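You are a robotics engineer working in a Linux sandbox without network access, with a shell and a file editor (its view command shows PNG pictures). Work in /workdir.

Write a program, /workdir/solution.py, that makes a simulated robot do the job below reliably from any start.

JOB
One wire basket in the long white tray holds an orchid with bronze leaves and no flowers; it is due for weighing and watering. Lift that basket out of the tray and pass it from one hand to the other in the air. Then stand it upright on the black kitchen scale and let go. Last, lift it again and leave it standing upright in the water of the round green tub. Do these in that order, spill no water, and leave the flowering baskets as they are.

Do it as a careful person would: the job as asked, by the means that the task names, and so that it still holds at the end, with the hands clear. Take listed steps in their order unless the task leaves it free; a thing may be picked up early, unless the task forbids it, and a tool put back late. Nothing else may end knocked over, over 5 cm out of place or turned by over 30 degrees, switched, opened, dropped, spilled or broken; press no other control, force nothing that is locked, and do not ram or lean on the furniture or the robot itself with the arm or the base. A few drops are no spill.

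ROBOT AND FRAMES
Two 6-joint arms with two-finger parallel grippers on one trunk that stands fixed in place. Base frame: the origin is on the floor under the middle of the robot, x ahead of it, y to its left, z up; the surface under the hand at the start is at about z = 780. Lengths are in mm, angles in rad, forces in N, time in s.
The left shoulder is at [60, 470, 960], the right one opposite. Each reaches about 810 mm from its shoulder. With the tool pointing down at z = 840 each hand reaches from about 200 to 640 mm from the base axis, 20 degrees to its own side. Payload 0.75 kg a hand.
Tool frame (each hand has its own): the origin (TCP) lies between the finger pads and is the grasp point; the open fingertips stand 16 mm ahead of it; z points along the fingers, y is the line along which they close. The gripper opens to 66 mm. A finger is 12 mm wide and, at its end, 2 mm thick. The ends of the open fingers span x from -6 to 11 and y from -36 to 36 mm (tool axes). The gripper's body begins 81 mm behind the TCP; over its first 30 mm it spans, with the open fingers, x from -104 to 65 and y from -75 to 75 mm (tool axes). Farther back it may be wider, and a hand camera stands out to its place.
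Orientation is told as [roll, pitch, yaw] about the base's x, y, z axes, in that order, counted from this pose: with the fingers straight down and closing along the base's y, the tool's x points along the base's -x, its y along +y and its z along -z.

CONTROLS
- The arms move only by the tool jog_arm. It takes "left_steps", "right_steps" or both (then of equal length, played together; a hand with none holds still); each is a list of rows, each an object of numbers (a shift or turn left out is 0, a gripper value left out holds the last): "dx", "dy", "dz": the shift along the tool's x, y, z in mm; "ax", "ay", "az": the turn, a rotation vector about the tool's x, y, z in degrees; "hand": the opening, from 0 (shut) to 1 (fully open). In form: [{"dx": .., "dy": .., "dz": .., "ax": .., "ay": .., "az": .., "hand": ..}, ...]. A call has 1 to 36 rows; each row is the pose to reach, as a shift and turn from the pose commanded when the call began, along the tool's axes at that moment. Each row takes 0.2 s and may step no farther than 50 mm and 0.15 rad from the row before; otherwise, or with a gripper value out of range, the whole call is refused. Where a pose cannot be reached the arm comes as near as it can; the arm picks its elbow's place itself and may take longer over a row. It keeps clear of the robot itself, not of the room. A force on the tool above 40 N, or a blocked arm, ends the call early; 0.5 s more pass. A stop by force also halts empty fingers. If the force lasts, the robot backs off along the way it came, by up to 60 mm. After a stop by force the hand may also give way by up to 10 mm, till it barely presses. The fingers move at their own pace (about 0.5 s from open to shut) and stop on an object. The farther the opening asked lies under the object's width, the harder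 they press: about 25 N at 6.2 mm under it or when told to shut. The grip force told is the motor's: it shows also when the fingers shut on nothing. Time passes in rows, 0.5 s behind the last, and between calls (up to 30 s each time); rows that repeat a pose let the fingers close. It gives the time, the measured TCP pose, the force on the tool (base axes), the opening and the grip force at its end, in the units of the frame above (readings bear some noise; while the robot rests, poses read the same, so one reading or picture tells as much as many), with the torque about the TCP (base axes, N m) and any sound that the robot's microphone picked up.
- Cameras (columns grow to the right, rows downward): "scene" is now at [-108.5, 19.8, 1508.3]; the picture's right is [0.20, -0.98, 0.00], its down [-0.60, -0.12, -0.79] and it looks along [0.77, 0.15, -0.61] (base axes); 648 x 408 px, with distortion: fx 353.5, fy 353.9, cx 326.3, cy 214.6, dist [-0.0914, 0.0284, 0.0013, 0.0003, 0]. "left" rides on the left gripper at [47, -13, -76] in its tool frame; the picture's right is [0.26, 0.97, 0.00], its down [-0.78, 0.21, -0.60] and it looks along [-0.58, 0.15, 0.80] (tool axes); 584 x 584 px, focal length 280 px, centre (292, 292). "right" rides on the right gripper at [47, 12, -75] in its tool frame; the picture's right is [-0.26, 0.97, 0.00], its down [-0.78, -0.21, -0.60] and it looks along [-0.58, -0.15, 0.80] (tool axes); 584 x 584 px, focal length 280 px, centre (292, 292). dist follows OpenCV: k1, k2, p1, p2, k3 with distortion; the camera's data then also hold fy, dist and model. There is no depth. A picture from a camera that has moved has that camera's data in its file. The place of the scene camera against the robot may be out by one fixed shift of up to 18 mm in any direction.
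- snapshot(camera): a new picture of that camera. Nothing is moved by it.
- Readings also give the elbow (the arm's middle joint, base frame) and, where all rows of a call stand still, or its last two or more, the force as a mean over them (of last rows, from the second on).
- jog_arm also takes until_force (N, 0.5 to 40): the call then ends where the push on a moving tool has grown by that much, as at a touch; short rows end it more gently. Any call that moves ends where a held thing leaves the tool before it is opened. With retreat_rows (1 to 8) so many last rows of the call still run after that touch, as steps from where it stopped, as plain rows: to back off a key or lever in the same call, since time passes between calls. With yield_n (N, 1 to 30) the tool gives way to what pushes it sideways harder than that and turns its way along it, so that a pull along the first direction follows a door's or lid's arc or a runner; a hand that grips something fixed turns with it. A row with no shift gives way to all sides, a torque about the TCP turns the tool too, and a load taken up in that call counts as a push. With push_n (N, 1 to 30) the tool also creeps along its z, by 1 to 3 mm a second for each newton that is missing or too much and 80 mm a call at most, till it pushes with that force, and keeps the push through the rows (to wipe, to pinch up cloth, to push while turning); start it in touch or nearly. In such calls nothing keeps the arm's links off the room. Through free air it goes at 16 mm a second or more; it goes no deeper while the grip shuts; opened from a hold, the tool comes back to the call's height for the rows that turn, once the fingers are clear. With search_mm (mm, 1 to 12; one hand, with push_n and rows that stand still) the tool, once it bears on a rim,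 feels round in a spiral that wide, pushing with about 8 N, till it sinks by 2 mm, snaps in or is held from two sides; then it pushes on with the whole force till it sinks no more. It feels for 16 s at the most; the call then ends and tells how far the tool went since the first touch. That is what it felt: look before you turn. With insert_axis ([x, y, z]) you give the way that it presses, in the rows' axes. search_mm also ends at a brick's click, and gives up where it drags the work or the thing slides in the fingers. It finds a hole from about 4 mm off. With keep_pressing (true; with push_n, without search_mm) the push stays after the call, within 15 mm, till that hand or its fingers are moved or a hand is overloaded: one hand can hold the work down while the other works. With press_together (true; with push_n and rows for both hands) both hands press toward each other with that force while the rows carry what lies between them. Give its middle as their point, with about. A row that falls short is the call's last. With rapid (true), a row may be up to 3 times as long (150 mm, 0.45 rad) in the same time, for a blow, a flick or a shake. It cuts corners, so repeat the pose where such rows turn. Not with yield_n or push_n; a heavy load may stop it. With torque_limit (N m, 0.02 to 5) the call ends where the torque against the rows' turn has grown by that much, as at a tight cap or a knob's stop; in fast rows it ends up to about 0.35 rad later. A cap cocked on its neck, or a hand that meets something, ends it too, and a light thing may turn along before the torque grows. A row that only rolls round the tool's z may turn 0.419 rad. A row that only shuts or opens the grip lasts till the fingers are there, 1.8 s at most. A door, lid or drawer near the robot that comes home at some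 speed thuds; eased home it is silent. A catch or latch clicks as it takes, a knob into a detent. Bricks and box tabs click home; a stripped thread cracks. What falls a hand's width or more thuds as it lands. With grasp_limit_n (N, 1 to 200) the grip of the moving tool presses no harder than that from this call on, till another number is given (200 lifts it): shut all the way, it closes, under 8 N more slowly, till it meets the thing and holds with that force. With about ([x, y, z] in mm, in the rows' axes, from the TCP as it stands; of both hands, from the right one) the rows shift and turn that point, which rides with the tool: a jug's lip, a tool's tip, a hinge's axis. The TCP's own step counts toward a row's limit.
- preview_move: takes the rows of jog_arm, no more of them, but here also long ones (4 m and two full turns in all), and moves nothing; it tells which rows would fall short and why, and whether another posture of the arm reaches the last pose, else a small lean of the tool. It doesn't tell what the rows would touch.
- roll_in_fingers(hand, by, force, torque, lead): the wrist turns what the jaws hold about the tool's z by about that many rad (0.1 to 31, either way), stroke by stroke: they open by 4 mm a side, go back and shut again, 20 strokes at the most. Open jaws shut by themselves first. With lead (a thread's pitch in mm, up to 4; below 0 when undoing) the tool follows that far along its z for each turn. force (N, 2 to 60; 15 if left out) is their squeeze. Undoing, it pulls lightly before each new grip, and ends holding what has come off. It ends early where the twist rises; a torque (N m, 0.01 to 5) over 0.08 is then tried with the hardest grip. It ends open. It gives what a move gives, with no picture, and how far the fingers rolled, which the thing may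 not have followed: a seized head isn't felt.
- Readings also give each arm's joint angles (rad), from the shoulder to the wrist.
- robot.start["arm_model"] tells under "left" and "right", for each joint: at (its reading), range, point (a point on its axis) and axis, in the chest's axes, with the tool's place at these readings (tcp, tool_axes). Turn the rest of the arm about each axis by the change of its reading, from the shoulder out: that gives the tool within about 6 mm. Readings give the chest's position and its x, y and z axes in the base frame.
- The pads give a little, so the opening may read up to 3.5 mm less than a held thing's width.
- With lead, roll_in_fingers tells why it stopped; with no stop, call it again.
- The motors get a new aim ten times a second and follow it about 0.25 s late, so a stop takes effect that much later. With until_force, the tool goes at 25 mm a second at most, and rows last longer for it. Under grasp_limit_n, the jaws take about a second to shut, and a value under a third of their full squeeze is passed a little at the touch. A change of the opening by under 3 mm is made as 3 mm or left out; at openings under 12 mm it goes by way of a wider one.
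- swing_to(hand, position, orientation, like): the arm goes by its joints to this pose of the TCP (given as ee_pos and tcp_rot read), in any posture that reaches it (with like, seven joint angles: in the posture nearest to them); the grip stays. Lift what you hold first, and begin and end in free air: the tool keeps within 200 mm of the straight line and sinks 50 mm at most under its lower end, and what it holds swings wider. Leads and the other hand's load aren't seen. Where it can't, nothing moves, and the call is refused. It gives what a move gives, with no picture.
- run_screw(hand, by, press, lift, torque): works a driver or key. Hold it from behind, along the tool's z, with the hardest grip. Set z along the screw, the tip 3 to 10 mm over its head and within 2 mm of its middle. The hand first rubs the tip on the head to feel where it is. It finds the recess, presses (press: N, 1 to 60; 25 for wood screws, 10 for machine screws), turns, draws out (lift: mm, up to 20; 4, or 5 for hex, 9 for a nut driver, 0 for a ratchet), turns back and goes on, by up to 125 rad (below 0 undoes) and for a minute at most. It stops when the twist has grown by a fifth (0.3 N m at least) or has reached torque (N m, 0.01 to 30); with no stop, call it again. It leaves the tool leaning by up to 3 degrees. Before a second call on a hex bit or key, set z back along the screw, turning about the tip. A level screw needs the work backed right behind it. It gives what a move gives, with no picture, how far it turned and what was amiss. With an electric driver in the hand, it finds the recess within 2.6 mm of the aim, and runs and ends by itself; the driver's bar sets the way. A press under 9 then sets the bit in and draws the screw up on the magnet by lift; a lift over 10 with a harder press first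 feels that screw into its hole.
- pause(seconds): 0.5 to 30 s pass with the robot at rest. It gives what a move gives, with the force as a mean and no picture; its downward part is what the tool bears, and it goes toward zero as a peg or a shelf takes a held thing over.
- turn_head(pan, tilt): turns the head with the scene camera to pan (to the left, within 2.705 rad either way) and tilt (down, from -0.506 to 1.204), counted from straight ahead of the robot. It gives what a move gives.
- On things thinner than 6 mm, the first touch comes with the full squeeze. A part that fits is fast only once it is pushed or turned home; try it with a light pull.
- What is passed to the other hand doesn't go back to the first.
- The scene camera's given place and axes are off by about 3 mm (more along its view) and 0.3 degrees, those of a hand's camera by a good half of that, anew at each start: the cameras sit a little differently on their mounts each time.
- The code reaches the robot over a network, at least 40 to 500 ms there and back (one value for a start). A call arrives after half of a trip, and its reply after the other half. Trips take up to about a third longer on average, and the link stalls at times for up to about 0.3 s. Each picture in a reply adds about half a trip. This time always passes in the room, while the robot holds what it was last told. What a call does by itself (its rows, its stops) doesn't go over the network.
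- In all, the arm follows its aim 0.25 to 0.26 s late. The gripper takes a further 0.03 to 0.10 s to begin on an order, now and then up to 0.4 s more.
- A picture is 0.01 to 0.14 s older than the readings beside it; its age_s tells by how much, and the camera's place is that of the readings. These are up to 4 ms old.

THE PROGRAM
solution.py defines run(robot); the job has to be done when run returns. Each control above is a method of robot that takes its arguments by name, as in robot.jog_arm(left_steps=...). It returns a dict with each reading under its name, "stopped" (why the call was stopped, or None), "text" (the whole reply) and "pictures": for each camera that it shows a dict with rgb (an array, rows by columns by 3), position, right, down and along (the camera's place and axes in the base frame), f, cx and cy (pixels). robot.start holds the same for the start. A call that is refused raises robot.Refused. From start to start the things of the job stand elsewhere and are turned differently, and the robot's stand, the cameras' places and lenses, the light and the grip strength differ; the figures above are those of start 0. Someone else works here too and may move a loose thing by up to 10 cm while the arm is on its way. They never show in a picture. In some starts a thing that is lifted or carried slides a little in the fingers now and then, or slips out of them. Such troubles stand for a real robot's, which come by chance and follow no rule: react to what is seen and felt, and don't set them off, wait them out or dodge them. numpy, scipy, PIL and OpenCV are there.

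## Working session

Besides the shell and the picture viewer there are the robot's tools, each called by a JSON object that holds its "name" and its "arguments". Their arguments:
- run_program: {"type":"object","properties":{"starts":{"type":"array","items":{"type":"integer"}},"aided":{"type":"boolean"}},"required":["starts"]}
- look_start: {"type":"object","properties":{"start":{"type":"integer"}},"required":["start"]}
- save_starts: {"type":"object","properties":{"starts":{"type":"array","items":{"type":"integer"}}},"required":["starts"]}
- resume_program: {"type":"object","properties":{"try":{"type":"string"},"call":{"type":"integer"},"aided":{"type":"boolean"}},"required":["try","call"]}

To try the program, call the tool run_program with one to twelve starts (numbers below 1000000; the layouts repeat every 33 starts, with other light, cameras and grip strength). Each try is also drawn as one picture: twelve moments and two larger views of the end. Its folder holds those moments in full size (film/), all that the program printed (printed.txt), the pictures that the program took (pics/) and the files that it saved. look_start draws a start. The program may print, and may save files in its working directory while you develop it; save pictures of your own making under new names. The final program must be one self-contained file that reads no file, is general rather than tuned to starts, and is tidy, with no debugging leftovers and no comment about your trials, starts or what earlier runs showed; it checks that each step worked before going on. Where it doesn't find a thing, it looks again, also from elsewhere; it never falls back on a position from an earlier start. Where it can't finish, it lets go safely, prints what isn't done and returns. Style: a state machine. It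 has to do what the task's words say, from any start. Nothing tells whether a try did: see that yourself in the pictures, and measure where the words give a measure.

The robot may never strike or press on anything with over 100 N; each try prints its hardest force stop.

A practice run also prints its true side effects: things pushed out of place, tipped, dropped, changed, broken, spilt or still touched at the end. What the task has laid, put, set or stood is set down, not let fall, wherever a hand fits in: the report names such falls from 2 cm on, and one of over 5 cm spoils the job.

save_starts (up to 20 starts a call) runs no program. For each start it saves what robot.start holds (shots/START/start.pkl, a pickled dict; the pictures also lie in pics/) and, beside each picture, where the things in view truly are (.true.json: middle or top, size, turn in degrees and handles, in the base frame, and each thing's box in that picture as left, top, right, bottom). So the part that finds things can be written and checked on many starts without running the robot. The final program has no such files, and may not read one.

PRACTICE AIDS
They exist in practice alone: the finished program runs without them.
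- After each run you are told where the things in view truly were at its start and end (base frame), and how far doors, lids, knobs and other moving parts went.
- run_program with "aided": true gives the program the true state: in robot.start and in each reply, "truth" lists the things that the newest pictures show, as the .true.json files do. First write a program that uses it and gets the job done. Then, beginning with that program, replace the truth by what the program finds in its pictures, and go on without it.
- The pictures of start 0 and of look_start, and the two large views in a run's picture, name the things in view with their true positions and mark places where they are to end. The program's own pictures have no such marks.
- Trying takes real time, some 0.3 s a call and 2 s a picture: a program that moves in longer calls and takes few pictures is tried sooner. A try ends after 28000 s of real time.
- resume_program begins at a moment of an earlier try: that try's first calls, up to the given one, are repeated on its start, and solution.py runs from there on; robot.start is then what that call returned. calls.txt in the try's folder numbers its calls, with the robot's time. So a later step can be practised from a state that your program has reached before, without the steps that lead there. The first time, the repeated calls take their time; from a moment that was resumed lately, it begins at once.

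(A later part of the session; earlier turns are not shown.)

{"name": "run_program", "arguments": {"starts": [85,118,151,100], "aided": true}}

```text
start 85: the program ran to its end; ended at 261 s after 143 calls; force stops 0; side effects: none; picture: runs/032_start85/film.png
truly, at the start (base frame, mm): bronze wing basket middle [768.0, 283.0, 914.0], turned -50.0 degrees; kitchen scale pan top [428.0, -30.0, 798.0], turned -90.0 degrees; soak tub top [530.0, -250.0, 784.0], turned -90.0 degrees; kitchen scale tare button middle [324.0, -85.0, 799.0], slid to -0.0 (shut 0.0, open 2.0); kitchen scale middle [410.0, -30.0, 789.0], turned -90.0 degrees; soaking tub middle [530.0, -250.0, 831.0], turned -90.0 degrees; feed meter key middle [580.0, -26.0, 797.0], slid to -0.0 (shut 0.0, open 2.0); feed meter middle [580.0, 35.0, 788.0], turned -90.0 degrees; lava stone middle [718.0, 617.0, 829.0], turned -105.0 degrees
truly, at the end (base frame, mm): bronze wing basket middle [550.0, -252.0, 913.0], turned -143.0 degrees; kitchen scale pan top [428.0, -30.0, 798.0], turned -90.0 degrees; soak tub top [530.0, -250.0, 784.0], turned -90.0 degrees; bronze wing label middle [543.0, -259.0, 927.0], turned to -2.3 degrees (shut -35.0, open 50.0); soaking tub middle [530.0, -250.0, 831.0], turned -90.0 degrees; long orchid leaf middle [707.0, -344.0, 927.0], turned to -0.0 degrees (shut -60.0, open 70.0); bronze wing orchid middle [548.0, -255.0, 848.0], turned -143.0 degrees; long orchid leaf middle [739.0, -311.0, 938.0], turned to 0.0 degrees (shut -60.0, open 70.0); long orchid leaf middle [758.0, -330.0, 945.0], turned to 0.0 degrees (shut -60.0, open 70.0); long orchid leaf middle [797.0, -239.0, 1049.0], turned to -0.0 degrees (shut -60.0, open 70.0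); long orchid leaf middle [776.0, -339.0, 943.0], turned to 0.1 degrees (shut -60.0, open 70.0); long orchid leaf middle [775.0, -296.0, 938.0], turned to 0.0 degrees (shut -60.0, open 70.0); spiral notebook middle [430.0, -547.0, 787.0], turned -90.0 degrees; long orchid leaf middle [829.0, -250.0, 1000.0], turned to 0.0 degrees (shut -60.0, open 70.0); long orchid leaf middle [833.0, -229.0, 1003.0], turned to 0.0 degrees (shut -60.0, open 70.0); kitchen scale tare button middle [324.0, -85.0, 799.0], slid to -0.0 (shut 0.0, open 2.0)
truly, parts that move: kitchen scale tare button slides from 0 (shut) to 2 (open) mm: -0 at the start, -0 to -0 on the way, -0 at the end; feed meter key slides from 0 (shut) to 2 (open) mm: -0 at the start, -0 to -0 on the way, -0 at the end; long orchid leaf turns from -60 (shut) to 70 (open) degrees: -0 at the start, -0 to -0 on the way, -0 at the end; long orchid leaf turns from -60 (shut) to 70 (open) degrees: 0 at the start, 0 to 0 on the way, 0 at the end; long orchid leaf turns from -60 (shut) to 70 (open) degrees: 0 at the start, 0 to 0 on the way, 0 at the end; long orchid leaf turns from -60 (shut) to 70 (open) degrees: -0 at the start, -0 to -0 on the way, -0 at the end; long orchid leaf turns from -60 (shut) to 70 (open) degrees: 0 at the start, 0 to 0 on the way, 0 at the end; long orchid leaf turns from -60 (shut) to 70 (open) degrees: 0.1 at the start, 0.1 to 0.1 on the way, 0.1 at the end
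take: the ring stands crosswise to the right hand
The basket has been passed, weighed and stands in the tub.

start 118: the program ran to its end; ended at 274 s after 131 calls; force stops 0; side effects: none; picture: runs/032_start118/film.png
truly, at the start (base frame, mm): bronze wing basket middle [768.0, 283.0, 914.0], turned -50.0 degrees; kitchen scale pan top [428.0, -30.0, 798.0], turned -90.0 degrees; soak tub top [530.0, -250.0, 784.0], turned -90.0 degrees; kitchen scale tare button middle [324.0, -85.0, 799.0], slid to -0.0 (shut 0.0, open 2.0); kitchen scale middle [410.0, -30.0, 789.0], turned -90.0 degrees; soaking tub middle [530.0, -250.0, 831.0], turned -90.0 degrees; feed meter key middle [580.0, -26.0, 797.0], slid to -0.0 (shut 0.0, open 2.0); lava stone middle [718.0, 617.0, 829.0], turned -105.0 degrees
truly, at the end (base frame, mm): bronze wing basket middle [543.0, -247.0, 913.0], turned -141.0 degrees; kitchen scale pan top [428.0, -30.0, 798.0], turned -90.0 degrees; soak tub top [530.0, -250.0, 784.0], turned -90.0 degrees; bronze wing label middle [536.0, -255.0, 927.0], turned to -1.4 degrees (shut -35.0, open 50.0); soaking tub middle [530.0, -250.0, 831.0], turned -90.0 degrees; long orchid leaf middle [707.0, -344.0, 927.0], turned to -0.0 degrees (shut -60.0, open 70.0); bronze wing orchid middle [540.0, -249.0, 848.0], turned -141.0 degrees; long orchid leaf middle [739.0, -311.0, 938.0], turned to 0.0 degrees (shut -60.0, open 70.0); long orchid leaf middle [758.0, -330.0, 945.0], turned to 0.0 degrees (shut -60.0, open 70.0); long orchid leaf middle [797.0, -239.0, 1049.0], turned to -0.0 degrees (shut -60.0, open 70.0); long orchid leaf middle [776.0, -339.0, 943.0], turned to 0.1 degrees (shut -60.0, open 70.0); long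 orchid leaf middle [775.0, -296.0, 938.0], turned to 0.0 degrees (shut -60.0, open 70.0); spiral notebook middle [430.0, -547.0, 787.0], turned -90.0 degrees; long orchid leaf middle [829.0, -250.0, 1000.0], turned to 0.0 degrees (shut -60.0, open 70.0); long orchid leaf middle [833.0, -229.0, 1003.0], turned to 0.0 degrees (shut -60.0, open 70.0); kitchen scale tare button middle [324.0, -85.0, 799.0], slid to -0.0 (shut 0.0, open 2.0)
truly, parts that move: kitchen scale tare button slides from 0 (shut) to 2 (open) mm: -0 at the start, -0 to -0 on the way, -0 at the end; feed meter key slides from 0 (shut) to 2 (open) mm: -0 at the start, -0 to -0 on the way, -0 at the end; long orchid leaf turns from -60 (shut) to 70 (open) degrees: -0 at the start, -0 to -0 on the way, -0 at the end; long orchid leaf turns from -60 (shut) to 70 (open) degrees: 0 at the start, 0 to 0 on the way, 0 at the end; long orchid leaf turns from -60 (shut) to 70 (open) degrees: 0 at the start, 0 to 0 on the way, 0 at the end; long orchid leaf turns from -60 (shut) to 70 (open) degrees: -0 at the start, -0 to -0 on the way, -0 at the end; long orchid leaf turns from -60 (shut) to 70 (open) degrees: 0 at the start, 0 to 0 on the way, 0 at the end; long orchid leaf turns from -60 (shut) to 70 (open) degrees: 0.1 at the start, 0.1 to 0.1 on the way, 0.1 at the end
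The basket has been passed, weighed and stands in the tub.

start 151: the program ran to its end; ended at 239 s after 144 calls; force stops 1, the hardest at 40 N; side effects: none; picture: runs/032_start151/film.png
truly, at the start (base frame, mm): bronze wing basket middle [768.0, 283.0, 914.0], turned -50.0 degrees; kitchen scale pan top [428.0, -30.0, 798.0], turned -90.0 degrees; soak tub top [530.0, -250.0, 784.0], turned -90.0 degrees; kitchen scale tare button middle [324.0, -85.0, 799.0], slid to -0.0 (shut 0.0, open 2.0); soaking tub middle [530.0, -250.0, 831.0], turned -90.0 degrees; kitchen scale middle [410.0, -30.0, 789.0], turned -90.0 degrees; feed meter middle [580.0, 36.0, 788.0], turned -90.0 degrees; long orchid leaf middle [707.0, -344.0, 927.0], turned to -0.0 degrees (shut -60.0, open 70.0); long orchid leaf middle [739.0, -311.0, 938.0], turned to 0.0 degrees (shut -60.0, open 70.0); long orchid leaf middle [758.0, -330.0, 945.0], turned to 0.0 degrees (shut -60.0, open 70.0); long orchid leaf middle [797.0, -239.0, 1049.0], turned to -0.0 degrees (shut -60.0, open 70.0); long orchid leaf middle [775.0, -296.0, 938.0], turned to 0.0 degrees (shut -60.0, open 70.0); spiral notebook middle [430.0, -546.0, 787.0], turned -90.0 degrees; long orchid leaf middle [776.0, -339.0, 943.0], turned to 0.1 degrees (shut -60.0, open 70.0); lava stone middle [718.0, 617.0, 829.0], turned -105.0 degrees
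truly, at the end (base frame, mm): bronze wing basket middle [550.0, -250.0, 913.0], turned -144.0 degrees; kitchen scale pan top [428.0, -30.0, 798.0], turned -90.0 degrees; soak tub top [530.0, -250.0, 784.0], turned -90.0 degrees; bronze wing label middle [543.0, -257.0, 927.0], turned to -2.2 degrees (shut -35.0, open 50.0); long orchid leaf middle [707.0, -344.0, 927.0], turned to -0.0 degrees (shut -60.0, open 70.0); soaking tub middle [530.0, -250.0, 831.0], turned -90.0 degrees; bronze wing orchid middle [548.0, -252.0, 848.0], turned -144.0 degrees; long orchid leaf middle [739.0, -311.0, 938.0], turned to 0.0 degrees (shut -60.0, open 70.0); long orchid leaf middle [758.0, -330.0, 945.0], turned to 0.0 degrees (shut -60.0, open 70.0); long orchid leaf middle [797.0, -239.0, 1049.0], turned to -0.0 degrees (shut -60.0, open 70.0); long orchid leaf middle [776.0, -339.0, 943.0], turned to 0.1 degrees (shut -60.0, open 70.0); long orchid leaf middle [775.0, -296.0, 938.0], turned to 0.0 degrees (shut -60.0, open 70.0); spiral notebook middle [430.0, -546.0, 787.0], turned -90.0 degrees; long orchid leaf middle [829.0, -250.0, 1000.0], turned to 0.0 degrees (shut -60.0, open 70.0); long orchid leaf middle [833.0, -229.0, 1003.0], turned to 0.0 degrees (shut -60.0, open 70.0); long orchid leaf middle [866.0, -287.0, 1083.0], turned to -0.0 degrees (shut -60.0, open 70.0)
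truly, parts that move: kitchen scale tare button slides from 0 (shut) to 2 (open) mm: -0 at the start, -0 to -0 on the way, -0 at the end; long orchid leaf turns from -60 (shut) to 70 (open) degrees: -0 at the start, -0 to -0 on the way, -0 at the end; long orchid leaf turns from -60 (shut) to 70 (open) degrees: 0 at the start, 0 to 0 on the way, 0 at the end; long orchid leaf turns from -60 (shut) to 70 (open) degrees: 0 at the start, 0 to 0 on the way, 0 at the end; long orchid leaf turns from -60 (shut) to 70 (open) degrees: -0 at the start, -0 to -0 on the way, -0 at the end; long orchid leaf turns from -60 (shut) to 70 (open) degrees: 0 at the start, 0 to 0 on the way, 0 at the end; long orchid leaf turns from -60 (shut) to 70 (open) degrees: 0.1 at the start, 0.1 to 0.1 on the way, 0.1 at the end; long orchid leaf turns from -60 (shut) to 70 (open) degrees: 0 at the start, 0 to 0 on the way, 0 at the end
The basket has been passed, weighed and stands in the tub.

start 100: the program ran to its end; ended at 199 s after 113 calls; force stops 0; side effects: none; picture: runs/032_start100/film.png
truly, at the start (base frame, mm): bronze wing basket middle [771.0, 300.0, 914.0], turned -162.0 degrees; kitchen scale pan top [378.0, 70.0, 798.0], turned -90.0 degrees; soak tub top [480.0, -150.0, 784.0], turned -90.0 degrees; soaking tub middle [480.0, -150.0, 831.0], turned -90.0 degrees; kitchen scale tare button middle [274.0, 15.0, 799.0], slid to -0.0 (shut 0.0, open 2.0); kitchen scale middle [360.0, 70.0, 789.0], turned -90.0 degrees; long orchid leaf middle [657.0, -244.0, 927.0], turned to -0.0 degrees (shut -60.0, open 70.0); long orchid leaf middle [689.0, -211.0, 938.0], turned to 0.0 degrees (shut -60.0, open 70.0); feed meter middle [530.0, 135.0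, 788.0], turned -90.0 degrees; long orchid leaf middle [708.0, -230.0, 945.0], turned to 0.0 degrees (shut -60.0, open 70.0); long orchid leaf middle [747.0, -139.0, 1049.0], turned to -0.0 degrees (shut -60.0, open 70.0); long orchid leaf middle [725.0, -196.0, 938.0], turned to 0.0 degrees (shut -60.0, open 70.0); long orchid leaf middle [726.0, -239.0, 943.0], turned to 0.1 degrees (shut -60.0, open 70.0); lava stone middle [668.0, 717.0, 829.0], turned -105.0 degrees; lava stone middle [670.0, 690.0, 829.0], turned 85.0 degrees; lava stone middle [666.0, 664.0, 827.0], turned -79.0 degrees
truly, at the end (base frame, mm): bronze wing basket middle [473.0, -153.0, 913.0], turned 50.0 degrees; kitchen scale pan top [378.0, 70.0, 798.0], turned -90.0 degrees; soak tub top [480.0, -150.0, 784.0], turned -90.0 degrees; bronze wing label middle [477.0, -144.0, 927.0], turned to -1.5 degrees (shut -35.0, open 50.0); long orchid leaf middle [657.0, -244.0, 927.0], turned to -0.0 degrees (shut -60.0, open 70.0); soaking tub middle [480.0, -150.0, 831.0], turned -90.0 degrees; bronze wing orchid middle [474.0, -150.0, 848.0], turned 50.0 degrees; long orchid leaf middle [689.0, -211.0, 938.0], turned to 0.0 degrees (shut -60.0, open 70.0); long orchid leaf middle [708.0, -230.0, 945.0], turned to 0.0 degrees (shut -60.0, open 70.0); long orchid leaf middle [747.0, -139.0, 1049.0], turned to -0.0 degrees (shut -60.0, open 70.0); long orchid leaf middle [726.0, -239.0, 943.0], turned to 0.1 degrees (shut -60.0, open 70.0); long orchid leaf middle [725.0, -196.0, 938.0], turned to 0.0 degrees (shut -60.0, open 70.0); spiral notebook middle [380.0, -447.0, 787.0], turned -90.0 degrees; long orchid leaf middle [779.0, -150.0, 1000.0], turned to 0.0 degrees (shut -60.0, open 70.0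); long orchid leaf middle [783.0, -129.0, 1003.0], turned to 0.0 degrees (shut -60.0, open 70.0); long orchid leaf middle [816.0, -187.0, 1083.0], turned to -0.0 degrees (shut -60.0, open 70.0)
truly, parts that move: kitchen scale tare button slides from 0 (shut) to 2 (open) mm: -0 at the start, -0 to -0 on the way, -0 at the end; long orchid leaf turns from -60 (shut) to 70 (open) degrees: -0 at the start, -0 to -0 on the way, -0 at the end; long orchid leaf turns from -60 (shut) to 70 (open) degrees: 0 at the start, 0 to 0 on the way, 0 at the end; long orchid leaf turns from -60 (shut) to 70 (open) degrees: 0 at the start, 0 to 0 on the way, 0 at the end; long orchid leaf turns from -60 (shut) to 70 (open) degrees: -0 at the start, -0 to -0 on the way, -0 at the end; long orchid leaf turns from -60 (shut) to 70 (open) degrees: 0 at the start, 0 to 0 on the way, 0 at the end; long orchid leaf turns from -60 (shut) to 70 (open) degrees: 0.1 at the start, 0.1 to 0.1 on the way, 0.1 at the end; long orchid leaf turns from -60 (shut) to 70 (open) degrees: 0 at the start, 0 to 0 on the way, 0 at the end
The basket has been passed, weighed and stands in the tub.
```

```bash
cd /workdir && python3 place.py | tail -9; grep -h "off the middle" runs/029*/dev.txt runs/032*/dev.txt; for r in runs/032*; do echo $r; grep -A60 "== weigh" $r/dev.txt | grep -A1 touched | cut -c1-150 | grep -v "^--"; done
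```

```text
024_start102 yaw -135 end [-5. 10.] tilt 0 orchid 0 hover [-7.  8.] z 932 lean [-0.  5.] fit yaw err 0
024_start104 yaw   38 end [5. 4.] tilt 0 orchid 10 hover [ 1. -0.] z 919 lean [1. 0.] fit yaw err -3
024_start106 yaw   46 end [-1.  6.] tilt 0 orchid 4 hover [8. 2.] z 919 lean [-0. -2.] fit yaw err -0
024_start108 yaw -140 end [-9.  9.] tilt 0 orchid 0 hover [ 0. 18.] z 908 lean [-3. -1.] fit yaw err -3
029_start74 yaw -135 end [-10.  -9.] tilt 0 orchid 0 hover [ -4. -17.] z 916 lean [-1.  5.] fit yaw err 2
029_start75 yaw -136 end [-22.  -4.] tilt 0 orchid 0 hover [-14.   1.] z 915 lean [-3. -1.] fit yaw err -3
029_start78 yaw -146 end [-14.  -7.] tilt 0 orchid 0 hover [-15.  -8.] z 917 lean [1. 3.] fit yaw err 2
029_start84 yaw   47 end [-6. -5.] tilt 0 orchid 0 hover [-7. -7.] z 919 lean [0. 2.] fit yaw err 1
029_start99 yaw -141 end [-13.  11.] tilt 0 orchid 0 hover [1. 7.] z 921 lean [-5.  1.] fit yaw err 2
  off the middle [-1.7 15.5  0. ] lean 1.8 
  off the middle [ 9.7 19.9  0. ] lean 1.7 
  off the middle [ 5.6 12.7  0. ] lean 2.2 
  off the middle [ -2.2 -10.2   0. ] lean 0.5 
  off the middle [14.  -0.5  0. ] lean 2.2 
  off the middle [-8.7 -2.   0. ] lean 1.2 
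  off the middle [9.8 4.4 0. ] lean 3.1 
  off the middle [19.5 -0.8  0. ] lean 3.6 
  off the middle [16.6 -1.9  0. ] lean 2.9 
runs/032_start100
  touched True at 2.2 shift [-27.5  -5.    0. ]  6 6 5 0 0
 [18] R ok 0.53 15 [ 371.4   78.3 1019. ] d13 tool [ 33.4 -11.8  11.1] yaw 92 up [ 4.  -1.5] head 81 gap 65.7  TRUE [ 382.   76. 1021.] yaw 94 tilt 0 
  touched True at 2.6 shift [-10.    0.    1.2]  5 6 7 6 6 6 6 6 8 5 6 6 7 6 5 6 7 5 5 4 0 0
 [26] R ok 0.67 26 [ 479.  -150.8 1010.9] d7 tool [-18.1 -10.7 -13.9] yaw 96 up [ 1.2 -4. ] head 49 gap 65.9  TRUE [ 480. -149. 1007.] yaw 95 tilt 0 f
runs/032_start118
  touched True at -8.6 shift [30.   2.5  0. ]  6 5 6 6 6 6 7 6 6 1 1
 [18] R ok 0.59 17 [ 446.1  -23.3 1010.7] d6 tool [31.6  4.5 11. ] yaw -98 up [-1.   2.9] head 68 gap 65.6  TRUE [ 427.  -16. 1021.] yaw -95 tilt 0 fo
  touched True at -15.6 shift [ 20.  -15.  -15.8]  6 6 6 7 5 6 6 6 7 6 6 6 7 6 6 6 6 6 6 6 7 5 5 1 2
 [27] R ok 0.69 28 [ 547.1 -244.7  992.6] d11 tool [-17.5   7.3 -12.5] yaw -95 up [2.2 3.3] head 39 gap 66.0  TRUE [ 534. -250. 1007.] yaw -96 tilt 0 
runs/032_start151
  touched True at -7.4 shift [32.5  5.   0. ]  7 5 6 7 6 6 7 6 5 5 8 4 1 1
 [18] R ok 0.55 16 [ 453.8  -13.7 1010.5] d11 tool [31.2  8.4 13.5] yaw -101 up [-0.8  2.4] head 67 gap 65.8  TRUE [ 433.   -7. 1021.] yaw -97 tilt 0 
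  touched True at -18.1 shift [ 15.  -15.  -15.9]  6 6 6 6 6 6 6 5 6 6 6 8 6 6 7 5 6 6 6 7 6 6 2 2 0
 [27] R ok 0.67 28 [ 555.  -248.9  992.6] d6 tool [-17.5   7.  -14.8] yaw -98 up [2.  3.1] head 36 gap 65.8  TRUE [ 542. -252. 1007.] yaw -99 tilt 0 f
runs/032_start85
  touched True at -8.3 shift [35.   2.5  0. ]  6 6 6 6 6 6 7 7 6 2 1
 [22] R ok 0.56 16 [ 452.2  -12.4 1009.3] d14 tool [30.9 11.1 15.8] yaw -97 up [-1.2  2.6] head 67 gap 66.0  TRUE [ 434.   -5. 1021.] yaw -95 tilt 0 f
  touched True at -17.6 shift [ 15.  -10.  -17.3]  7 6 7 6 5 6 6 6 6 5 5 7 6 6 6 6 8 6 7 5 4 5 6 0 3 0 0
 [31] R ok 0.72 30 [ 555.8 -247.7  994.2] d6 tool [-23.6   5.6 -10.4] yaw -96 up [2.  3.1] head 38 gap 66.0  TRUE [ 542. -255. 1007.] yaw -98 tilt 0 f
```

```bash
cd /workdir && python3 build.py final && awk 'length>120 {print FILENAME": "FNR": "length}' solution.py; grep -n "dev\b" solution.py; wc solution.py; python3 -m py_compile solution.py && echo ok; cat build.py
```

```text
1102 lines
 1102  6970 53616 solution.py
ok
import sys,re
final='final' in sys.argv
parts=[]
for f in ('wire','arm','table','main'):
    s=open(f+'.py').read()
    s=re.sub(r'^from (wire|arm|table) import \*\n+','',s)
    if final: s=''.join(l for l in s.splitlines(True) if not l.rstrip().endswith('#dev'))
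    parts.append(s.strip('\n'))
s='\n\n\n'.join(parts)+'\n'
if not final:
    s="import sys;sys.path.insert(0,'/workdir')\nimport devlog as dev,importlib;importlib.reload(dev)\n"+s.replace('    Job(robot).run()','    try: Job(robot).run()\n    finally: dev.save()')
compile(s,'solution.py','exec');open('solution.py','w').write(s);print(len(s.splitlines()),'lines')
```

```bash
cd /workdir && sed -n 1,560p solution.py
```

```text
"""Takes the flowerless orchid's basket from the tray to the scale and on into the tub.

The scene camera finds the basket, the scale and the tub. The hands' cameras fit a wire model to the basket's hanger
and guide the fingers: the left hand lifts the basket by the hanger's neck, the right hand takes it over in the air
by the top ring, stands it on the scale, lets go, takes it again by the neck and stands it in the tub.
Lengths are in mm and angles in rad.
"""
from collections import Counter, namedtuple
from contextlib import suppress
from itertools import product

import cv2
import numpy as np
from scipy.interpolate import CubicSpline
from scipy.ndimage import map_coordinates
from scipy.spatial.transform import Rotation


def turn(v):
    return Rotation.from_rotvec(v).as_matrix()


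def rotvec(R):
    return Rotation.from_matrix(R).as_rotvec()


def unit(v):
    return v / np.linalg.norm(v, axis=-1, keepdims=True)


UP = np.array([0.0, 0.0, 1.0])
WIRE = 2.6
# The foot's middle from the collar in the hanger's axes, and the turn of the top ring's plane against them.
FOOT, RING_TURN = np.array([-3.2, 8.4, -223.0]), np.radians(-12)
CORNERS = np.array([[1, 0], [0, 1], [-1, 0], [0, -1]])


def sampled(curves):
    """Points and tangents along curves."""
    return np.vstack([(c[1:] + c[:-1]) / 2 for c in curves]), unit(np.vstack([c[1:] - c[:-1] for c in curves]))


def hanger_curves():
    """The top ring, the four loops and the four hanger wires."""
    a = np.linspace(0, 2 * np.pi, 27)
    curves = [np.c_[12.2 * np.cos(a) - 0.3, 0.7 - 2.6 * np.cos(a), 22.2 + 12.5 * np.sin(a)]]
    a = np.linspace(-2.2, 2.2, 16)
    out = 15.7 + 12.2 * np.cos(a) + 1.65 * np.sin(a)
    up = 5.9 - 2.6 * np.cos(a) + 7.75 * np.sin(a)
    levels = [-150, -120, -90, -60, -35, -18, -6]
    z = np.linspace(-140, -14, 22)
    spread = CubicSpline(levels, [61.0, 56.6, 45.9, 31.6, 18.0, 9.5, 4.9])(z)
    lean = np.outer(CubicSpline(levels, [9.1, 8.2, 7.2, 5.2, 2.9, 1.55, 0.7])(z), [-0.3, 1])
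    for c, s in CORNERS:
        curves.append(np.c_[out * c, out * s, up])
        curves.append(np.c_[np.outer(spread, [c, s]) + lean, z])
    return curves


def basket_curves():
    """The whole basket as seen from afar, about the middle of its foot: hanger, rim, corner posts and foot."""
    curves = [1.025 * ((c[::3] if c[:, 2].min() > -10 else c) - FOOT) for c in hanger_curves()]
    a = np.linspace(0, 2 * np.pi, 81)
    radius = 54.5 + 4 * np.cos(4 * a)
    curves.append(np.c_[radius * np.cos(a), radius * np.sin(a), np.full(81, 64)])
    for corner, following in zip(CORNERS, np.roll(CORNERS, 1, axis=0)):
        curves += [np.linspace([*44 * corner, 0], end, 8) for end in ([*58.5 * corner, 64], [*44 * following, 0])]
    return curves


POINTS, TANGENTS = sampled(hanger_curves())
KNOT = POINTS[:, 2] > -55
CONE = unit(np.array([0.025, -0.083, 1]))
MARGIN = 110
BRIGHT = np.log(120)

# A hanger as seen: its collar and axes, the share of its wires seen, and the lead over the fit turned by a quarter.
Sight = namedtuple('Sight', 'place axes share lead')


def leaders(fits, count):
    """The best fits that lie apart in direction or depth. A fit begins with its score and ends with its place."""
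    kept = []
    for fit in sorted(fits, key=lambda fit: -fit[0]):
        t, others = fit[-1], [other[-1] for other in kept]
        if all(np.linalg.norm(unit(t) - unit(p)) > 0.05 or abs(t[2] - p[2]) > 0.17 * p[2] for p in others):
            kept.append(fit)
        if len(kept) == count:
            break
    return kept


class WireView:
    """Finds the basket's hanger in one picture of a hand camera."""

    def __init__(self, pic, tool, gap):
        self.f, self.centre = pic['f'], np.array([pic['cx'], pic['cy']])
        self.place, self.axes = np.array(pic['position']), np.array([pic['right'], pic['down'], pic['along']])
        self.eye, self.to_tool, self.gap = (self.place - tool[0]) @ tool[1], self.axes @ tool[1], gap
        white = pic['rgb'].min(axis=2).astype(np.float32)
        self.grey = cv2.GaussianBlur(np.log(white + 20), (0, 0), 0.7)
        grain = np.abs(self.grey - cv2.GaussianBlur(self.grey, (0, 0), 2.5))
        self.noise = 0.05 + 4 * cv2.medianBlur(np.clip(grain * 1000, 0, 255).astype(np.uint8), 41) / 1000
        self.size = np.array(white.shape[::-1])

    def pixels(self, P):
        return P[..., :2] / np.maximum(P[..., 2:], 5) * self.f + self.centre

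    def behind_fingers(self, P):
        """Which points of the camera's frame the hand's own wedge-shaped fingers hide."""
        rays = P @ self.to_tool
        thickness = np.array([0, 4, 9, 15] * 2)[:, None]
        faces = np.repeat([-1, 1], 4)[:, None] * (self.gap / 2 + thickness)
        share = (faces - self.eye[1]) / (rays[:, 1] + 1e-9)
        x, back = self.eye[0] + share * rays[:, 0], 15 - self.eye[2] - share * rays[:, 2]
        inside = (back > 3 * thickness - 6 * (thickness > 0)) & (x > -0.19 * back) & (x < 9.5 + 0.27 * back)
        return (inside & (share > 0) & (share < 1)).any(0)

    def outline(self, R, t):
        """Pixels, normals and widths of the model's wires, and which of them can be seen."""
        P = POINTS @ R.T + t
        u = self.pixels(P)
        d = (self.pixels(P + 0.1 * TANGENTS @ R.T) - u) * P[:, 2:] / (0.1 * self.f)
        seen = (np.linalg.norm(d, axis=1) > 0.3) & (P[:, 2] > 25) & (u > 4).all(1) & (u < self.size - 5).all(1)
        d = unit(d + 1e-9)
        return u, np.c_[-d[:, 1], d[:, 0]], WIRE * self.f / np.maximum(P[:, 2], 25), seen & ~self.behind_fingers(P)

    @staticmethod
    def evidence(left, middle, right, noise):
        """0 to 1: how clearly a line stands out lighter than its sides, or darker against a bright ground."""
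        low, high = np.minimum(left, right), np.maximum(left, right)
        light = middle - 0.75 * high - 0.25 * low
        dark = (0.75 * low + 0.25 * high - middle) * np.clip((low - BRIGHT) / 0.25, 0, 1)
        line = np.maximum(np.maximum(light, dark), 0)
        return line ** 2 / (line ** 2 + noise ** 2)

    def line_maps(self, width):
        """Half-size maps of line evidence for eight directions."""
        maps = []
        for a in np.arange(8) * np.pi / 8:
            n = np.array([np.cos(a), np.sin(a)])
            y, x = np.mgrid[-7:8, -7:8]
            across, along = x * n[0] + y * n[1], y * n[0] - x * n[1]
            kernel = np.exp(-0.5 * (across / (0.2 * width + 0.2)) ** 2 - 0.5 * (along / 2.2) ** 2)
            g = cv2.filter2D(self.grey, -1, (kernel / kernel.sum()).astype(np.float32))
            sides = [cv2.warpAffine(g, np.c_[np.eye(2), s * n * (width / 2 + 2)], tuple(self.size),
                                    borderMode=cv2.BORDER_REPLICATE) for s in (-1, 1)]
            e = self.evidence(sides[0], g, sides[1], self.noise).astype(np.float32)
            e = cv2.GaussianBlur(cv2.dilate(e, np.ones((3, 3))), (0, 0), 1.5)
            maps.append(cv2.resize(e - cv2.blur(e, (41, 41)), None, fx=0.5, fy=0.5, interpolation=cv2.INTER_AREA))
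        return np.pad(maps, ((0, 0), (MARGIN, MARGIN), (MARGIN, MARGIN)))

    def slide(self, maps, R, t, span):
        """Shifts the knot by up to 2 * span pixels to where it matches best: votes, rotation, place."""
        u, n, _, seen = self.outline(R, t)
        use = seen & KNOT
        bins = np.round(np.arctan2(n[use, 1], n[use, 0]) / (np.pi / 8)).astype(int) % 8
        votes = np.zeros((2 * span + 1,) * 2, np.float32)
        for b, (x, y) in zip(bins, (u[use] / 2).astype(int) + MARGIN - span):
            votes += maps[b, y:y + 2 * span + 1, x:x + 2 * span + 1]
        _, best, _, (x, y) = cv2.minMaxLoc(votes)
        return best, R, t + np.array([x - span, y - span, 0]) * 2 * t[2] / self.f

    def match(self, R, t, search):
        """For each model point the nearest wire across it: pixel, normal, evidence and whether it is in view."""
        u, n, w, seen = self.outline(R, t)
        shifts = np.arange(-search, search + 0.01, 0.33)

        def grey(off):
            p = u[:, None] + n[:, None] * (shifts + off[:, None])[..., None]
            return map_coordinates(self.grey, [p[..., 1], p[..., 0]], order=1, mode='nearest')

        noise = map_coordinates(self.noise, [u[:, 1], u[:, 0]], order=0, mode='nearest')[:, None]
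        middle = (grey(-0.3 * w) + grey(0 * w) + grey(0.3 * w)) / 3
        left, right = grey(-w / 2 - 1.8), grey(w / 2 + 1.8)
        e = self.evidence(left, middle, right, noise)
        j = (e * np.abs(2 * middle - left - right) * np.exp(-0.5 * (shifts / search) ** 2)).argmax(1)
        return u + n * shifts[j][:, None], n, e[np.arange(len(j)), j] * seen, seen

    def refine(self, R, t, up, lean, searches):
        """Fits the pose to the wires. The basket's axis is expected within about lean rad of up."""
        for search in searches:
            search *= max(1, 110 / np.linalg.norm(t)) if search > 2 else 1
            q, n, e, _ = self.match(R, t, search)
            for _ in range(3):
                arm = POINTS @ R.T
                P = arm + t
                depth = np.maximum(P[:, 2:], 5)
                miss = ((self.pixels(P) - q) * n).sum(1)
                g = np.c_[n, -(n * P[:, :2] / depth).sum(1)] * self.f / depth
                J = np.c_[np.cross(arm, g), g]
                w = e ** 2 / (1 + (2.5 * miss / search) ** 2)
                A, b = J.T @ (J * w[:, None]) + np.diag([50.0] * 3 + [0.01] * 3), -J.T @ (w * miss)
                A[:3, :3] += (np.eye(3) - np.outer(up, up)) * (2.5 / lean) ** 2
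                b[:3] += np.cross(R[:, 2], up) * (2.5 / lean) ** 2
                x = np.linalg.solve(A, b)
                R, t = turn(x[:3]) @ R, t + x[3:]
        return self.rate(R, t) + (R, t)

    def rate(self, R, t):
        """How much wire the pose explains, with overlapping wires counted once, and the share seen of the knot."""
        u, n, e, seen = self.match(R, t, 0.7)
        close = np.exp(-((u[:, None] - u) ** 2).sum(-1) / (4 * self.f / np.linalg.norm(t)) ** 2) * (n @ n.T) ** 2
        weight = seen * np.where(KNOT, 1, 0.6) / close.sum(1)
        return (weight * (e - 0.2)).sum(), (weight * e)[KNOT].sum() / max(weight[KNOT].sum(), 25)

    def find(self, place, axes, reach, twist, lean):
        """The best fit within reach mm of a pose of the base frame, and within twist rad about its axis."""
        R, t = self.axes @ axes, self.axes @ (place - self.place)
        if t[2] < 30:
            return Sight(place, axes, 0.0, 0.0)
        up, best = R[:, 2], lambda fit: fit[0]
        across = unit(np.cross(up, t))
        maps = self.line_maps(WIRE * self.f / t[2])
        steps = int(min(reach / np.linalg.norm(t), 0.35) / 0.07 + 0.5)
        scales = np.exp(0.07 * np.arange(-steps, steps + 1))
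        span = int(np.clip(reach * self.f / t[2] / 2, 6, MARGIN))
        leans = (-lean, 0, lean)
        turns = np.linspace(-twist, twist, 2 * int(twist / 0.25) + 3)
        turned = [turn(across * pitch) @ R @ turn(CONE * a) for a in turns for pitch in leans]
        votes = [self.slide(maps, Rt, t * s, span) for Rt in turned for s in scales]
        fits = [self.refine(Rt, t, up, lean, (7, 5, 4, 3, 2)) for Rt in turned]
        for _, _, t in leaders(votes, 3 + steps // 2):
            starts = [max((self.slide(maps, turn(unit(t) * roll) @ Rt, t * s, 6) for roll in leans
                           for s in (0.9, 0.95, 1, 1.05, 1.1)), key=best) for Rt in turned]
            fits += [self.refine(Rc, tc, up, lean, (5, 4, 3, 2)) for _, Rc, tc in sorted(starts, key=best)[-12:]]
        quarters = range(4 if twist > 1 else 1)
        for _ in range(2):
            fits += [self.refine(R @ turn(CONE * (quarter * np.pi / 2 + a)), t * s, up, lean, (5, 3, 2, 1.5))
                     for _, _, R, t in leaders(fits, 2 if steps > 2 else 1) for quarter in quarters
                     for a, s in ((0, 1), (-0.12, 1), (0.12, 1), (0, 0.95), (0, 1.05))]
        score, share, R, t = max(fits, key=best)
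        crosswise = max((fit[0] for fit in fits if abs(fit[2][:, 0] @ R[:, 0]) < 0.5), default=0)
        return Sight(self.axes.T @ t + self.place, self.axes.T @ R, share, score - crosswise)


TOOL_DOWN = np.diag([-1.0, 1.0, -1.0])
WAIST, SHOULDER, ELBOW = 0, 1, 3
HAND_LENGTH, FOREARM = 200.0, 290.0
# The headings at which the hands hide neither the tray nor the table from the scene camera.
PARKED = {'left': np.radians(50), 'right': np.radians(25)}
# Below this elbow angle an arm counts as stretched.
BENT = 1.25
# The torques in N m that the loaded shoulder and elbow read when they rise, rest and sink, and their stiffness.
STRAIN, STIFFNESS = {-1: np.array([7.2, 3.6]), 0: np.array([3.2, 1.5]), 1: np.array([-1.0, -0.9])}, 160.0


def level(heading, dip=0.0):
    """Tool axes with the fingers pointing along a heading, closing sideways, the camera below them."""
    return turn(UP * heading) @ turn([0, dip - np.pi / 2, 0]) @ TOOL_DOWN


def bearing(v):
    return np.arctan2(v[1], v[0])


def wrap(angle, period=2 * np.pi):
    return (angle + period / 2) % period - period / 2


class Trouble(Exception):
    """A step did not work out."""


class Arm:
    """Moves one arm along joint paths and leads each joint by the lag that its friction causes."""

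    def __init__(self, bot, side):
        self.bot, self.side = bot, side
        model = bot.now['arm_model'][side]
        self.zero, self.limits = np.array(model['at']), np.array(model['range'])
        chest = np.array(bot.now['chest position'])
        self.points, self.axes = np.array(model['point']) + chest, np.array(model['axis'])
        self.tool = np.array(model['tcp']) + chest, np.array(model['tool_axes']).T
        self.shoulder = self.points[SHOULDER]
        self.lag = {1: np.radians([-0.1, 0.6, 0, 0.1, 0, 0.2, 0]), -1: np.radians([0.1, 2.0, 0, 0.8, 0, 0.5, 0])}
        self.aim = self.joints()
        self.wire_squeeze = 0.0

    def joints(self):
        return np.array(self.bot.now[self.side + '_joint angles'])

    def pose(self):
        R = Rotation.from_euler('xyz', self.bot.now[self.side + '_tcp_rot']).as_matrix() @ TOOL_DOWN
        return np.array(self.bot.now[self.side + '_ee_pos']), R

    def gap(self):
        return self.bot.now[self.side + '_finger_gap']

    def pinching(self):
        return self.gap() < 9

    def squeeze(self):
        return self.bot.now[self.side + '_gripper_force']

    def feels(self):
        """Whether something is felt between the fingers. The pads can close over a wire till no gap is read,
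        but they press harder then than on nothing."""
        if not self.pinching():
            return self.squeeze() > 2
        if self.gap() > 0.15:
            self.wire_squeeze = max(self.wire_squeeze, self.squeeze())
        return self.gap() > 0.15 or self.squeeze() > 0.9 * self.wire_squeeze > 0

    def forward(self, q):
        """The tool's place and axes at joint angles q, and the Jacobian."""
        R, t, points, axes = np.eye(3), np.zeros(3), [], []
        for point, axis, Rj in zip(self.points, self.axes, turn(self.axes * (q - self.zero)[:, None])):
            points.append(R @ point + t)
            axes.append(R @ axis)
            R, t = R @ Rj, t + R @ (point - Rj @ point)
        p = R @ self.tool[0] + t
        return p, R @ self.tool[1], np.vstack([np.cross(axes, p - points).T, HAND_LENGTH * np.array(axes).T])

    def inverse(self, p, R, q):
        """Joint angles near q for a pose, or None where the arm does not reach it."""
        for _ in range(150):
            pq, Rq, J = self.forward(q)
            miss = np.r_[p - pq, HAND_LENGTH * rotvec(R @ Rq.T)]
            if np.linalg.norm(miss) < 0.03:
                return q
            step = J.T @ np.linalg.solve(J @ J.T + 30 * np.eye(6), miss)
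            q = np.clip(q + step * min(1, 0.25 / np.abs(step).max()), *self.limits.T)
        return q if np.linalg.norm(miss) < 1 else None

    def posture(self, p, R):
        """Joint angles for a level pose, with the elbow up and the forearm unflipped."""
        waist = bearing(p - self.shoulder) * self.axes[WAIST][2]
        return self.inverse(p, R, np.array([waist, 0.2, 0, 2, 0, -0.7, 0]))

    def radius(self, p):
        return np.linalg.norm((p - self.shoulder)[:2])

    def ready(self, heading):
        """Swings by the joints to a level pose well above the table."""
        R = level(heading)
        angles = Rotation.from_matrix(R @ TOOL_DOWN.T @ turn([0, 1e-4, 0])).as_euler('xyz').tolist()
        for reach, height in ((420, 170), (480, 200), (400, 130)):
            p = self.shoulder + reach * R[:, 2] + height * UP
            q = self.posture(p, R)
            if q is None:
                continue
            try:
                self.bot.call('swing_to', hand=self.side, position=p.tolist(), orientation=angles, like=q.tolist())
            except Trouble:
                continue
            self.aim = q
            return self.check()
        raise Trouble(f'the {self.side} hand cannot swing to a level pose')

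    def park(self):
        self.ready(PARKED[self.side])

    def check(self):
        """Whether the last call ran through. Two stops are no trouble for this arm: one for the other hand's load,
        and one by force while it is stretched, because joint friction reads as a large force there."""
        stopped = self.bot.now['stopped'] or ''
        if not stopped and 'out of reach' not in self.bot.now['text']:
            return True
        self.aim = self.joints()
        if 'left the tool' in stopped and f'{self.side} hand' not in stopped:
            return False
        if 'force' in stopped and self.joints()[ELBOW] < BENT:
            return False
        raise Trouble(stopped or f'the {self.side} hand fell short')

    def follow(self, path):
        """Plays a list of joint angles, about one a row, and tells whether they all ran."""
        lead = self.joints() - self.aim
        way = np.zeros(7)
        aims, last = [], self.joints()
        for q in path:
            moving = np.abs(q - last) > 0.0006
            way[moving] = np.sign(q - last)[moving]
            last = np.where(moving, q, last)
            aims.append(q - np.where(way > 0, self.lag[1], np.where(way < 0, self.lag[-1], lead)))
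        if not self.play(aims + aims[-1:] * 2):
            return False
        lag = np.clip(self.joints() - self.aim, -0.07, 0.07)
        for s in (1, -1):
            self.lag[s] = np.where(way == s, lag, self.lag[s])
        self.lag[1], self.lag[-1] = np.minimum(self.lag[1], lag), np.maximum(self.lag[-1], lag)
        return True

    def play(self, aims):
        """Commands these joint angles in turn, with more rows where they lie far apart."""
        steps = []
        for before, q in zip([self.aim] + aims, aims):
            (p0, R0, _), (p1, R1, _) = self.forward(before), self.forward(q)
            shift, angle = np.linalg.norm(p1 - p0), np.linalg.norm(rotvec(R1 @ R0.T))
            parts = max(shift / 42, angle / 0.12, np.abs(q - before).max() / 0.2)
            steps += list(np.linspace(before, q, int(parts) + 2)[1:])
        for first in range(0, len(steps), 36):
            p0, R0, _ = self.forward(self.aim)
            rows = []
            for q in steps[first:first + 36]:
                p, R, _ = self.forward(q)
                values = np.r_[R0.T @ (p - p0), np.degrees(rotvec(R0.T @ R))]
                rows.append(dict(zip(('dx', 'dy', 'dz', 'ax', 'ay', 'az'), values.tolist())))
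            self.bot.call('jog_arm', **{self.side + '_steps': rows})
            self.aim = q
            if not self.check():
                return False
        return True

    def move(self, p, R, step=30.0, within=None):
        """Moves the tool along a straight line, gently at both ends, and trims it to within so many mm."""
        stops = 0
        for _ in range(5):
            path = [self.joints()]
            p0, R0, _ = self.forward(path[0])
            w = rotvec(R @ R0.T)
            pace = step if path[0][ELBOW] > 1.1 else min(step, 12)
            n = int(1.4 * max(np.linalg.norm(p - p0), 250 * np.linalg.norm(w)) / pace) + 1
            for share in (1 - np.cos(np.pi * np.arange(1, n + 1) / n)) / 2:
                path.append(self.inverse(p0 + (p - p0) * share, turn(w * share) @ R0, path[-1]))
                if path[-1] is None:
                    raise Trouble(f'the {self.side} hand cannot reach {p.round()}')
            if not self.follow(path[1:]):
                stops += 1
                if stops == 3:
                    raise Trouble(f'the {self.side} hand is stopped again and again')
            elif within is None or np.linalg.norm(self.pose()[0] - p) < within:
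                return

    def behind(self, distance):
        """The pose that lies level behind the present one."""
        p, R = self.pose()
        return p - distance * level(bearing(R[:, 2]))[:, 2], R

    def back_off(self, distance):
        if distance > 0:
            self.move(*self.behind(distance), step=20)

    def strain(self):
        """The torques at shoulder and elbow that the force reading stands for."""
        _, R, J = self.forward(self.joints())
        at_wrist = J[:3] - np.cross(J[3:].T, R[:, 2]).T
        return (at_wrist.T @ self.bot.now[self.side + '_contact_force'])[[SHOULDER, ELBOW]] / 1000

    def flex(self, shoulder=0.0, elbow=0.0, waist=0.0, yaw=0.0):
        """Turns joints of the stretched arm by so many rad, while the wrist keeps the tool level and turns it by yaw.
        Friction reads as a large force there unless shoulder and elbow strain alike, so they are first made to."""
        start = self.aim.copy()
        strain = np.minimum(self.strain(), [np.inf, STRAIN[-1][1]])
        start[[SHOULDER, ELBOW]] += (strain - STRAIN[np.sign(shoulder + elbow)]) / STIFFNESS
        R, change = self.forward(start)[1], np.array([waist, shoulder, 0, elbow])
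        aims = list(np.linspace(self.aim, start, 4)[1:])
        rows = max(abs(shoulder) / 0.012, abs(elbow) / 0.025, abs(waist) / 0.03, abs(yaw) / 0.05)
        for share in np.linspace(0, 1, int(rows) + 2)[1:]:
            q = np.r_[start[:4] + share * change, aims[-1][4:]]
            for _ in range(20):
                _, now, J = self.forward(q)
                wrist = J[3:, 4:] / HAND_LENGTH
                miss = rotvec(turn(share * yaw * UP) @ R @ now.T)
                q[4:] += np.clip(np.linalg.solve(wrist.T @ wrist + 1e-3 * np.eye(3), wrist.T @ miss), -0.2, 0.2)
            aims.append(np.clip(q, *self.limits.T))
        self.play(aims + aims[-1:] * 2)

    def rise(self, height):
        """Raises the tool. Far out the shoulder cannot lift a load, so there the elbow does it alone."""
        p, R = self.pose()
        if self.joints()[ELBOW] > BENT:
            return self.move(p + height * UP, R, step=20, within=6)
        for _ in range(6):
            missing, elbow = p[2] + height - self.pose()[0][2], self.joints()[ELBOW]
            if missing > 8 and elbow > 0.42:
                self.flex(elbow=-min(missing / FOREARM, elbow - 0.38, 0.18))

    def draw_in(self):
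        """Folds a stretched arm a little: the shoulder raises the tool and the elbow lowers it again."""
        height = self.pose()[0][2]
        self.flex(shoulder=-0.12)
        self.flex(elbow=max(self.pose()[0][2] - height - 10, 10) / FOREARM)

    def lower(self, depth):
        """Sinks in short steps by depth at most, and tells whether the tool came to rest on something."""
        p, R = self.pose()
        self.move(p - 10 * UP, R)
        lag, q, heights = self.joints() - self.aim, self.joints(), [self.pose()[0][2]] * 2
        for z in np.arange(heights[0] - 6, p[2] - depth - 6, -6):
            q = self.inverse(np.r_[p[:2], z], R, q)
            if q is None or not self.play([q - lag] * 2):
                raise Trouble(f'the {self.side} hand cannot go lower')
            heights.append(self.pose()[0][2])
            if heights[-3] - heights[-1] < 3 and (heights[0] - heights[-1] > 8 or heights[-1] - z > 24):
                self.play([self.inverse(np.r_[p[:2], z + 9], R, q) - lag] * 2)
                return True
        return False

    def grip(self, opening):
        """Sets the fingers, and once more if the call ends early because a load has left a hand."""
        for _ in range(2):
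            self.bot.call('jog_arm', **{self.side + '_steps': [{'hand': opening}] * 3})
            if 'left the tool' not in (self.bot.now['stopped'] or ''):
                return self.check()
            self.aim = self.joints()


TABLE_Z, PAN_Z, FLOOR_Z, RIM_Z = 780.0, 798.0, 784.0, 883.0
CELL = 2.5
GRID = np.stack(np.meshgrid(np.arange(100, 1150, CELL), np.arange(-650, 1050, CELL), indexing='ij'), axis=-1)
PATCH = np.stack(np.meshgrid(*[np.arange(-80, 81) * CELL] * 2, indexing='ij'), axis=-1)
RADIUS = np.linalg.norm(PATCH, axis=-1)
FRAME, FRAME_TANGENTS = sampled(basket_curves())


def ramp(value, low, high):
    return np.clip((value - low) / (high - low), 0, 1).astype(np.float32)


def mean_over(image, shape):
    """The mean of a top view over a shape laid around each of its cells."""
    return cv2.filter2D(image, -1, (shape / shape.sum()).astype(np.float32), borderType=cv2.BORDER_CONSTANT)


def outlined(image, beyond):
    """How well a top view fills a shape up to its edge and no farther; beyond is the distance out from that edge."""
    return mean_over(image, (beyond < 0) * (0.2 + (beyond > -20))) - mean_over(image, (beyond > 0) & (beyond < 20))


def around(place, radius):
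    return np.linalg.norm(GRID - place[:2], axis=-1) < radius


def peak(score):
    cell = np.unravel_index(score.argmax(), score.shape)
    return score[cell], GRID[cell]


class TableView:
    """Finds things in one picture of the scene camera, by way of top views of level planes."""

    def __init__(self, pic):
        self.pic, self.eye = pic, np.array(pic['position'])
        self.axes = np.array([pic['right'], pic['down'], pic['along']])
        rgb = pic['rgb'].astype(np.float32)
        light = rgb.mean(axis=2)
        white = np.percentile(light, 94)
        tint = np.median((rgb / (light[..., None] + 1))[(light > 0.55 * white) & (rgb.max(axis=2) < 245)], axis=0)
        self.rgb = rgb / tint / white

    def pixels(self, P):
        C = (P - self.eye) @ self.axes.T
        x, y = np.moveaxis(np.clip(C[..., :2] / np.maximum(C[..., 2:], 1), -1.6, 1.6), -1, 0)
        k1, k2, p1, p2, k3 = self.pic.get('dist', [0] * 5)
        r2 = x * x + y * y
        radial = 1 + r2 * (k1 + r2 * (k2 + r2 * k3))
        u = self.pic['cx'] + self.pic['f'] * (x * radial + 2 * p1 * x * y + p2 * (r2 + 2 * x * x))
        v = self.pic['cy'] + self.pic.get('fy', self.pic['f']) * (y * radial + p1 * (r2 + 2 * y * y) + 2 * p2 * x * y)
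        return np.stack([u, v], axis=-1).astype(np.float32)

    def plan(self, z):
        """The red, green and blue planes of the top view at height z."""
        u = self.pixels(np.dstack([GRID, np.full(GRID.shape[:2], z)]))
        return np.moveaxis(cv2.remap(self.rgb.astype(np.float32), u, None, cv2.INTER_LINEAR), -1, 0)

    def carried(self, P, z):
        """Where points appear in the top view at height z."""
        return (self.eye + (P - self.eye) * (self.eye[2] - z) / (self.eye[2] - P[..., 2:]))[..., :2]
```

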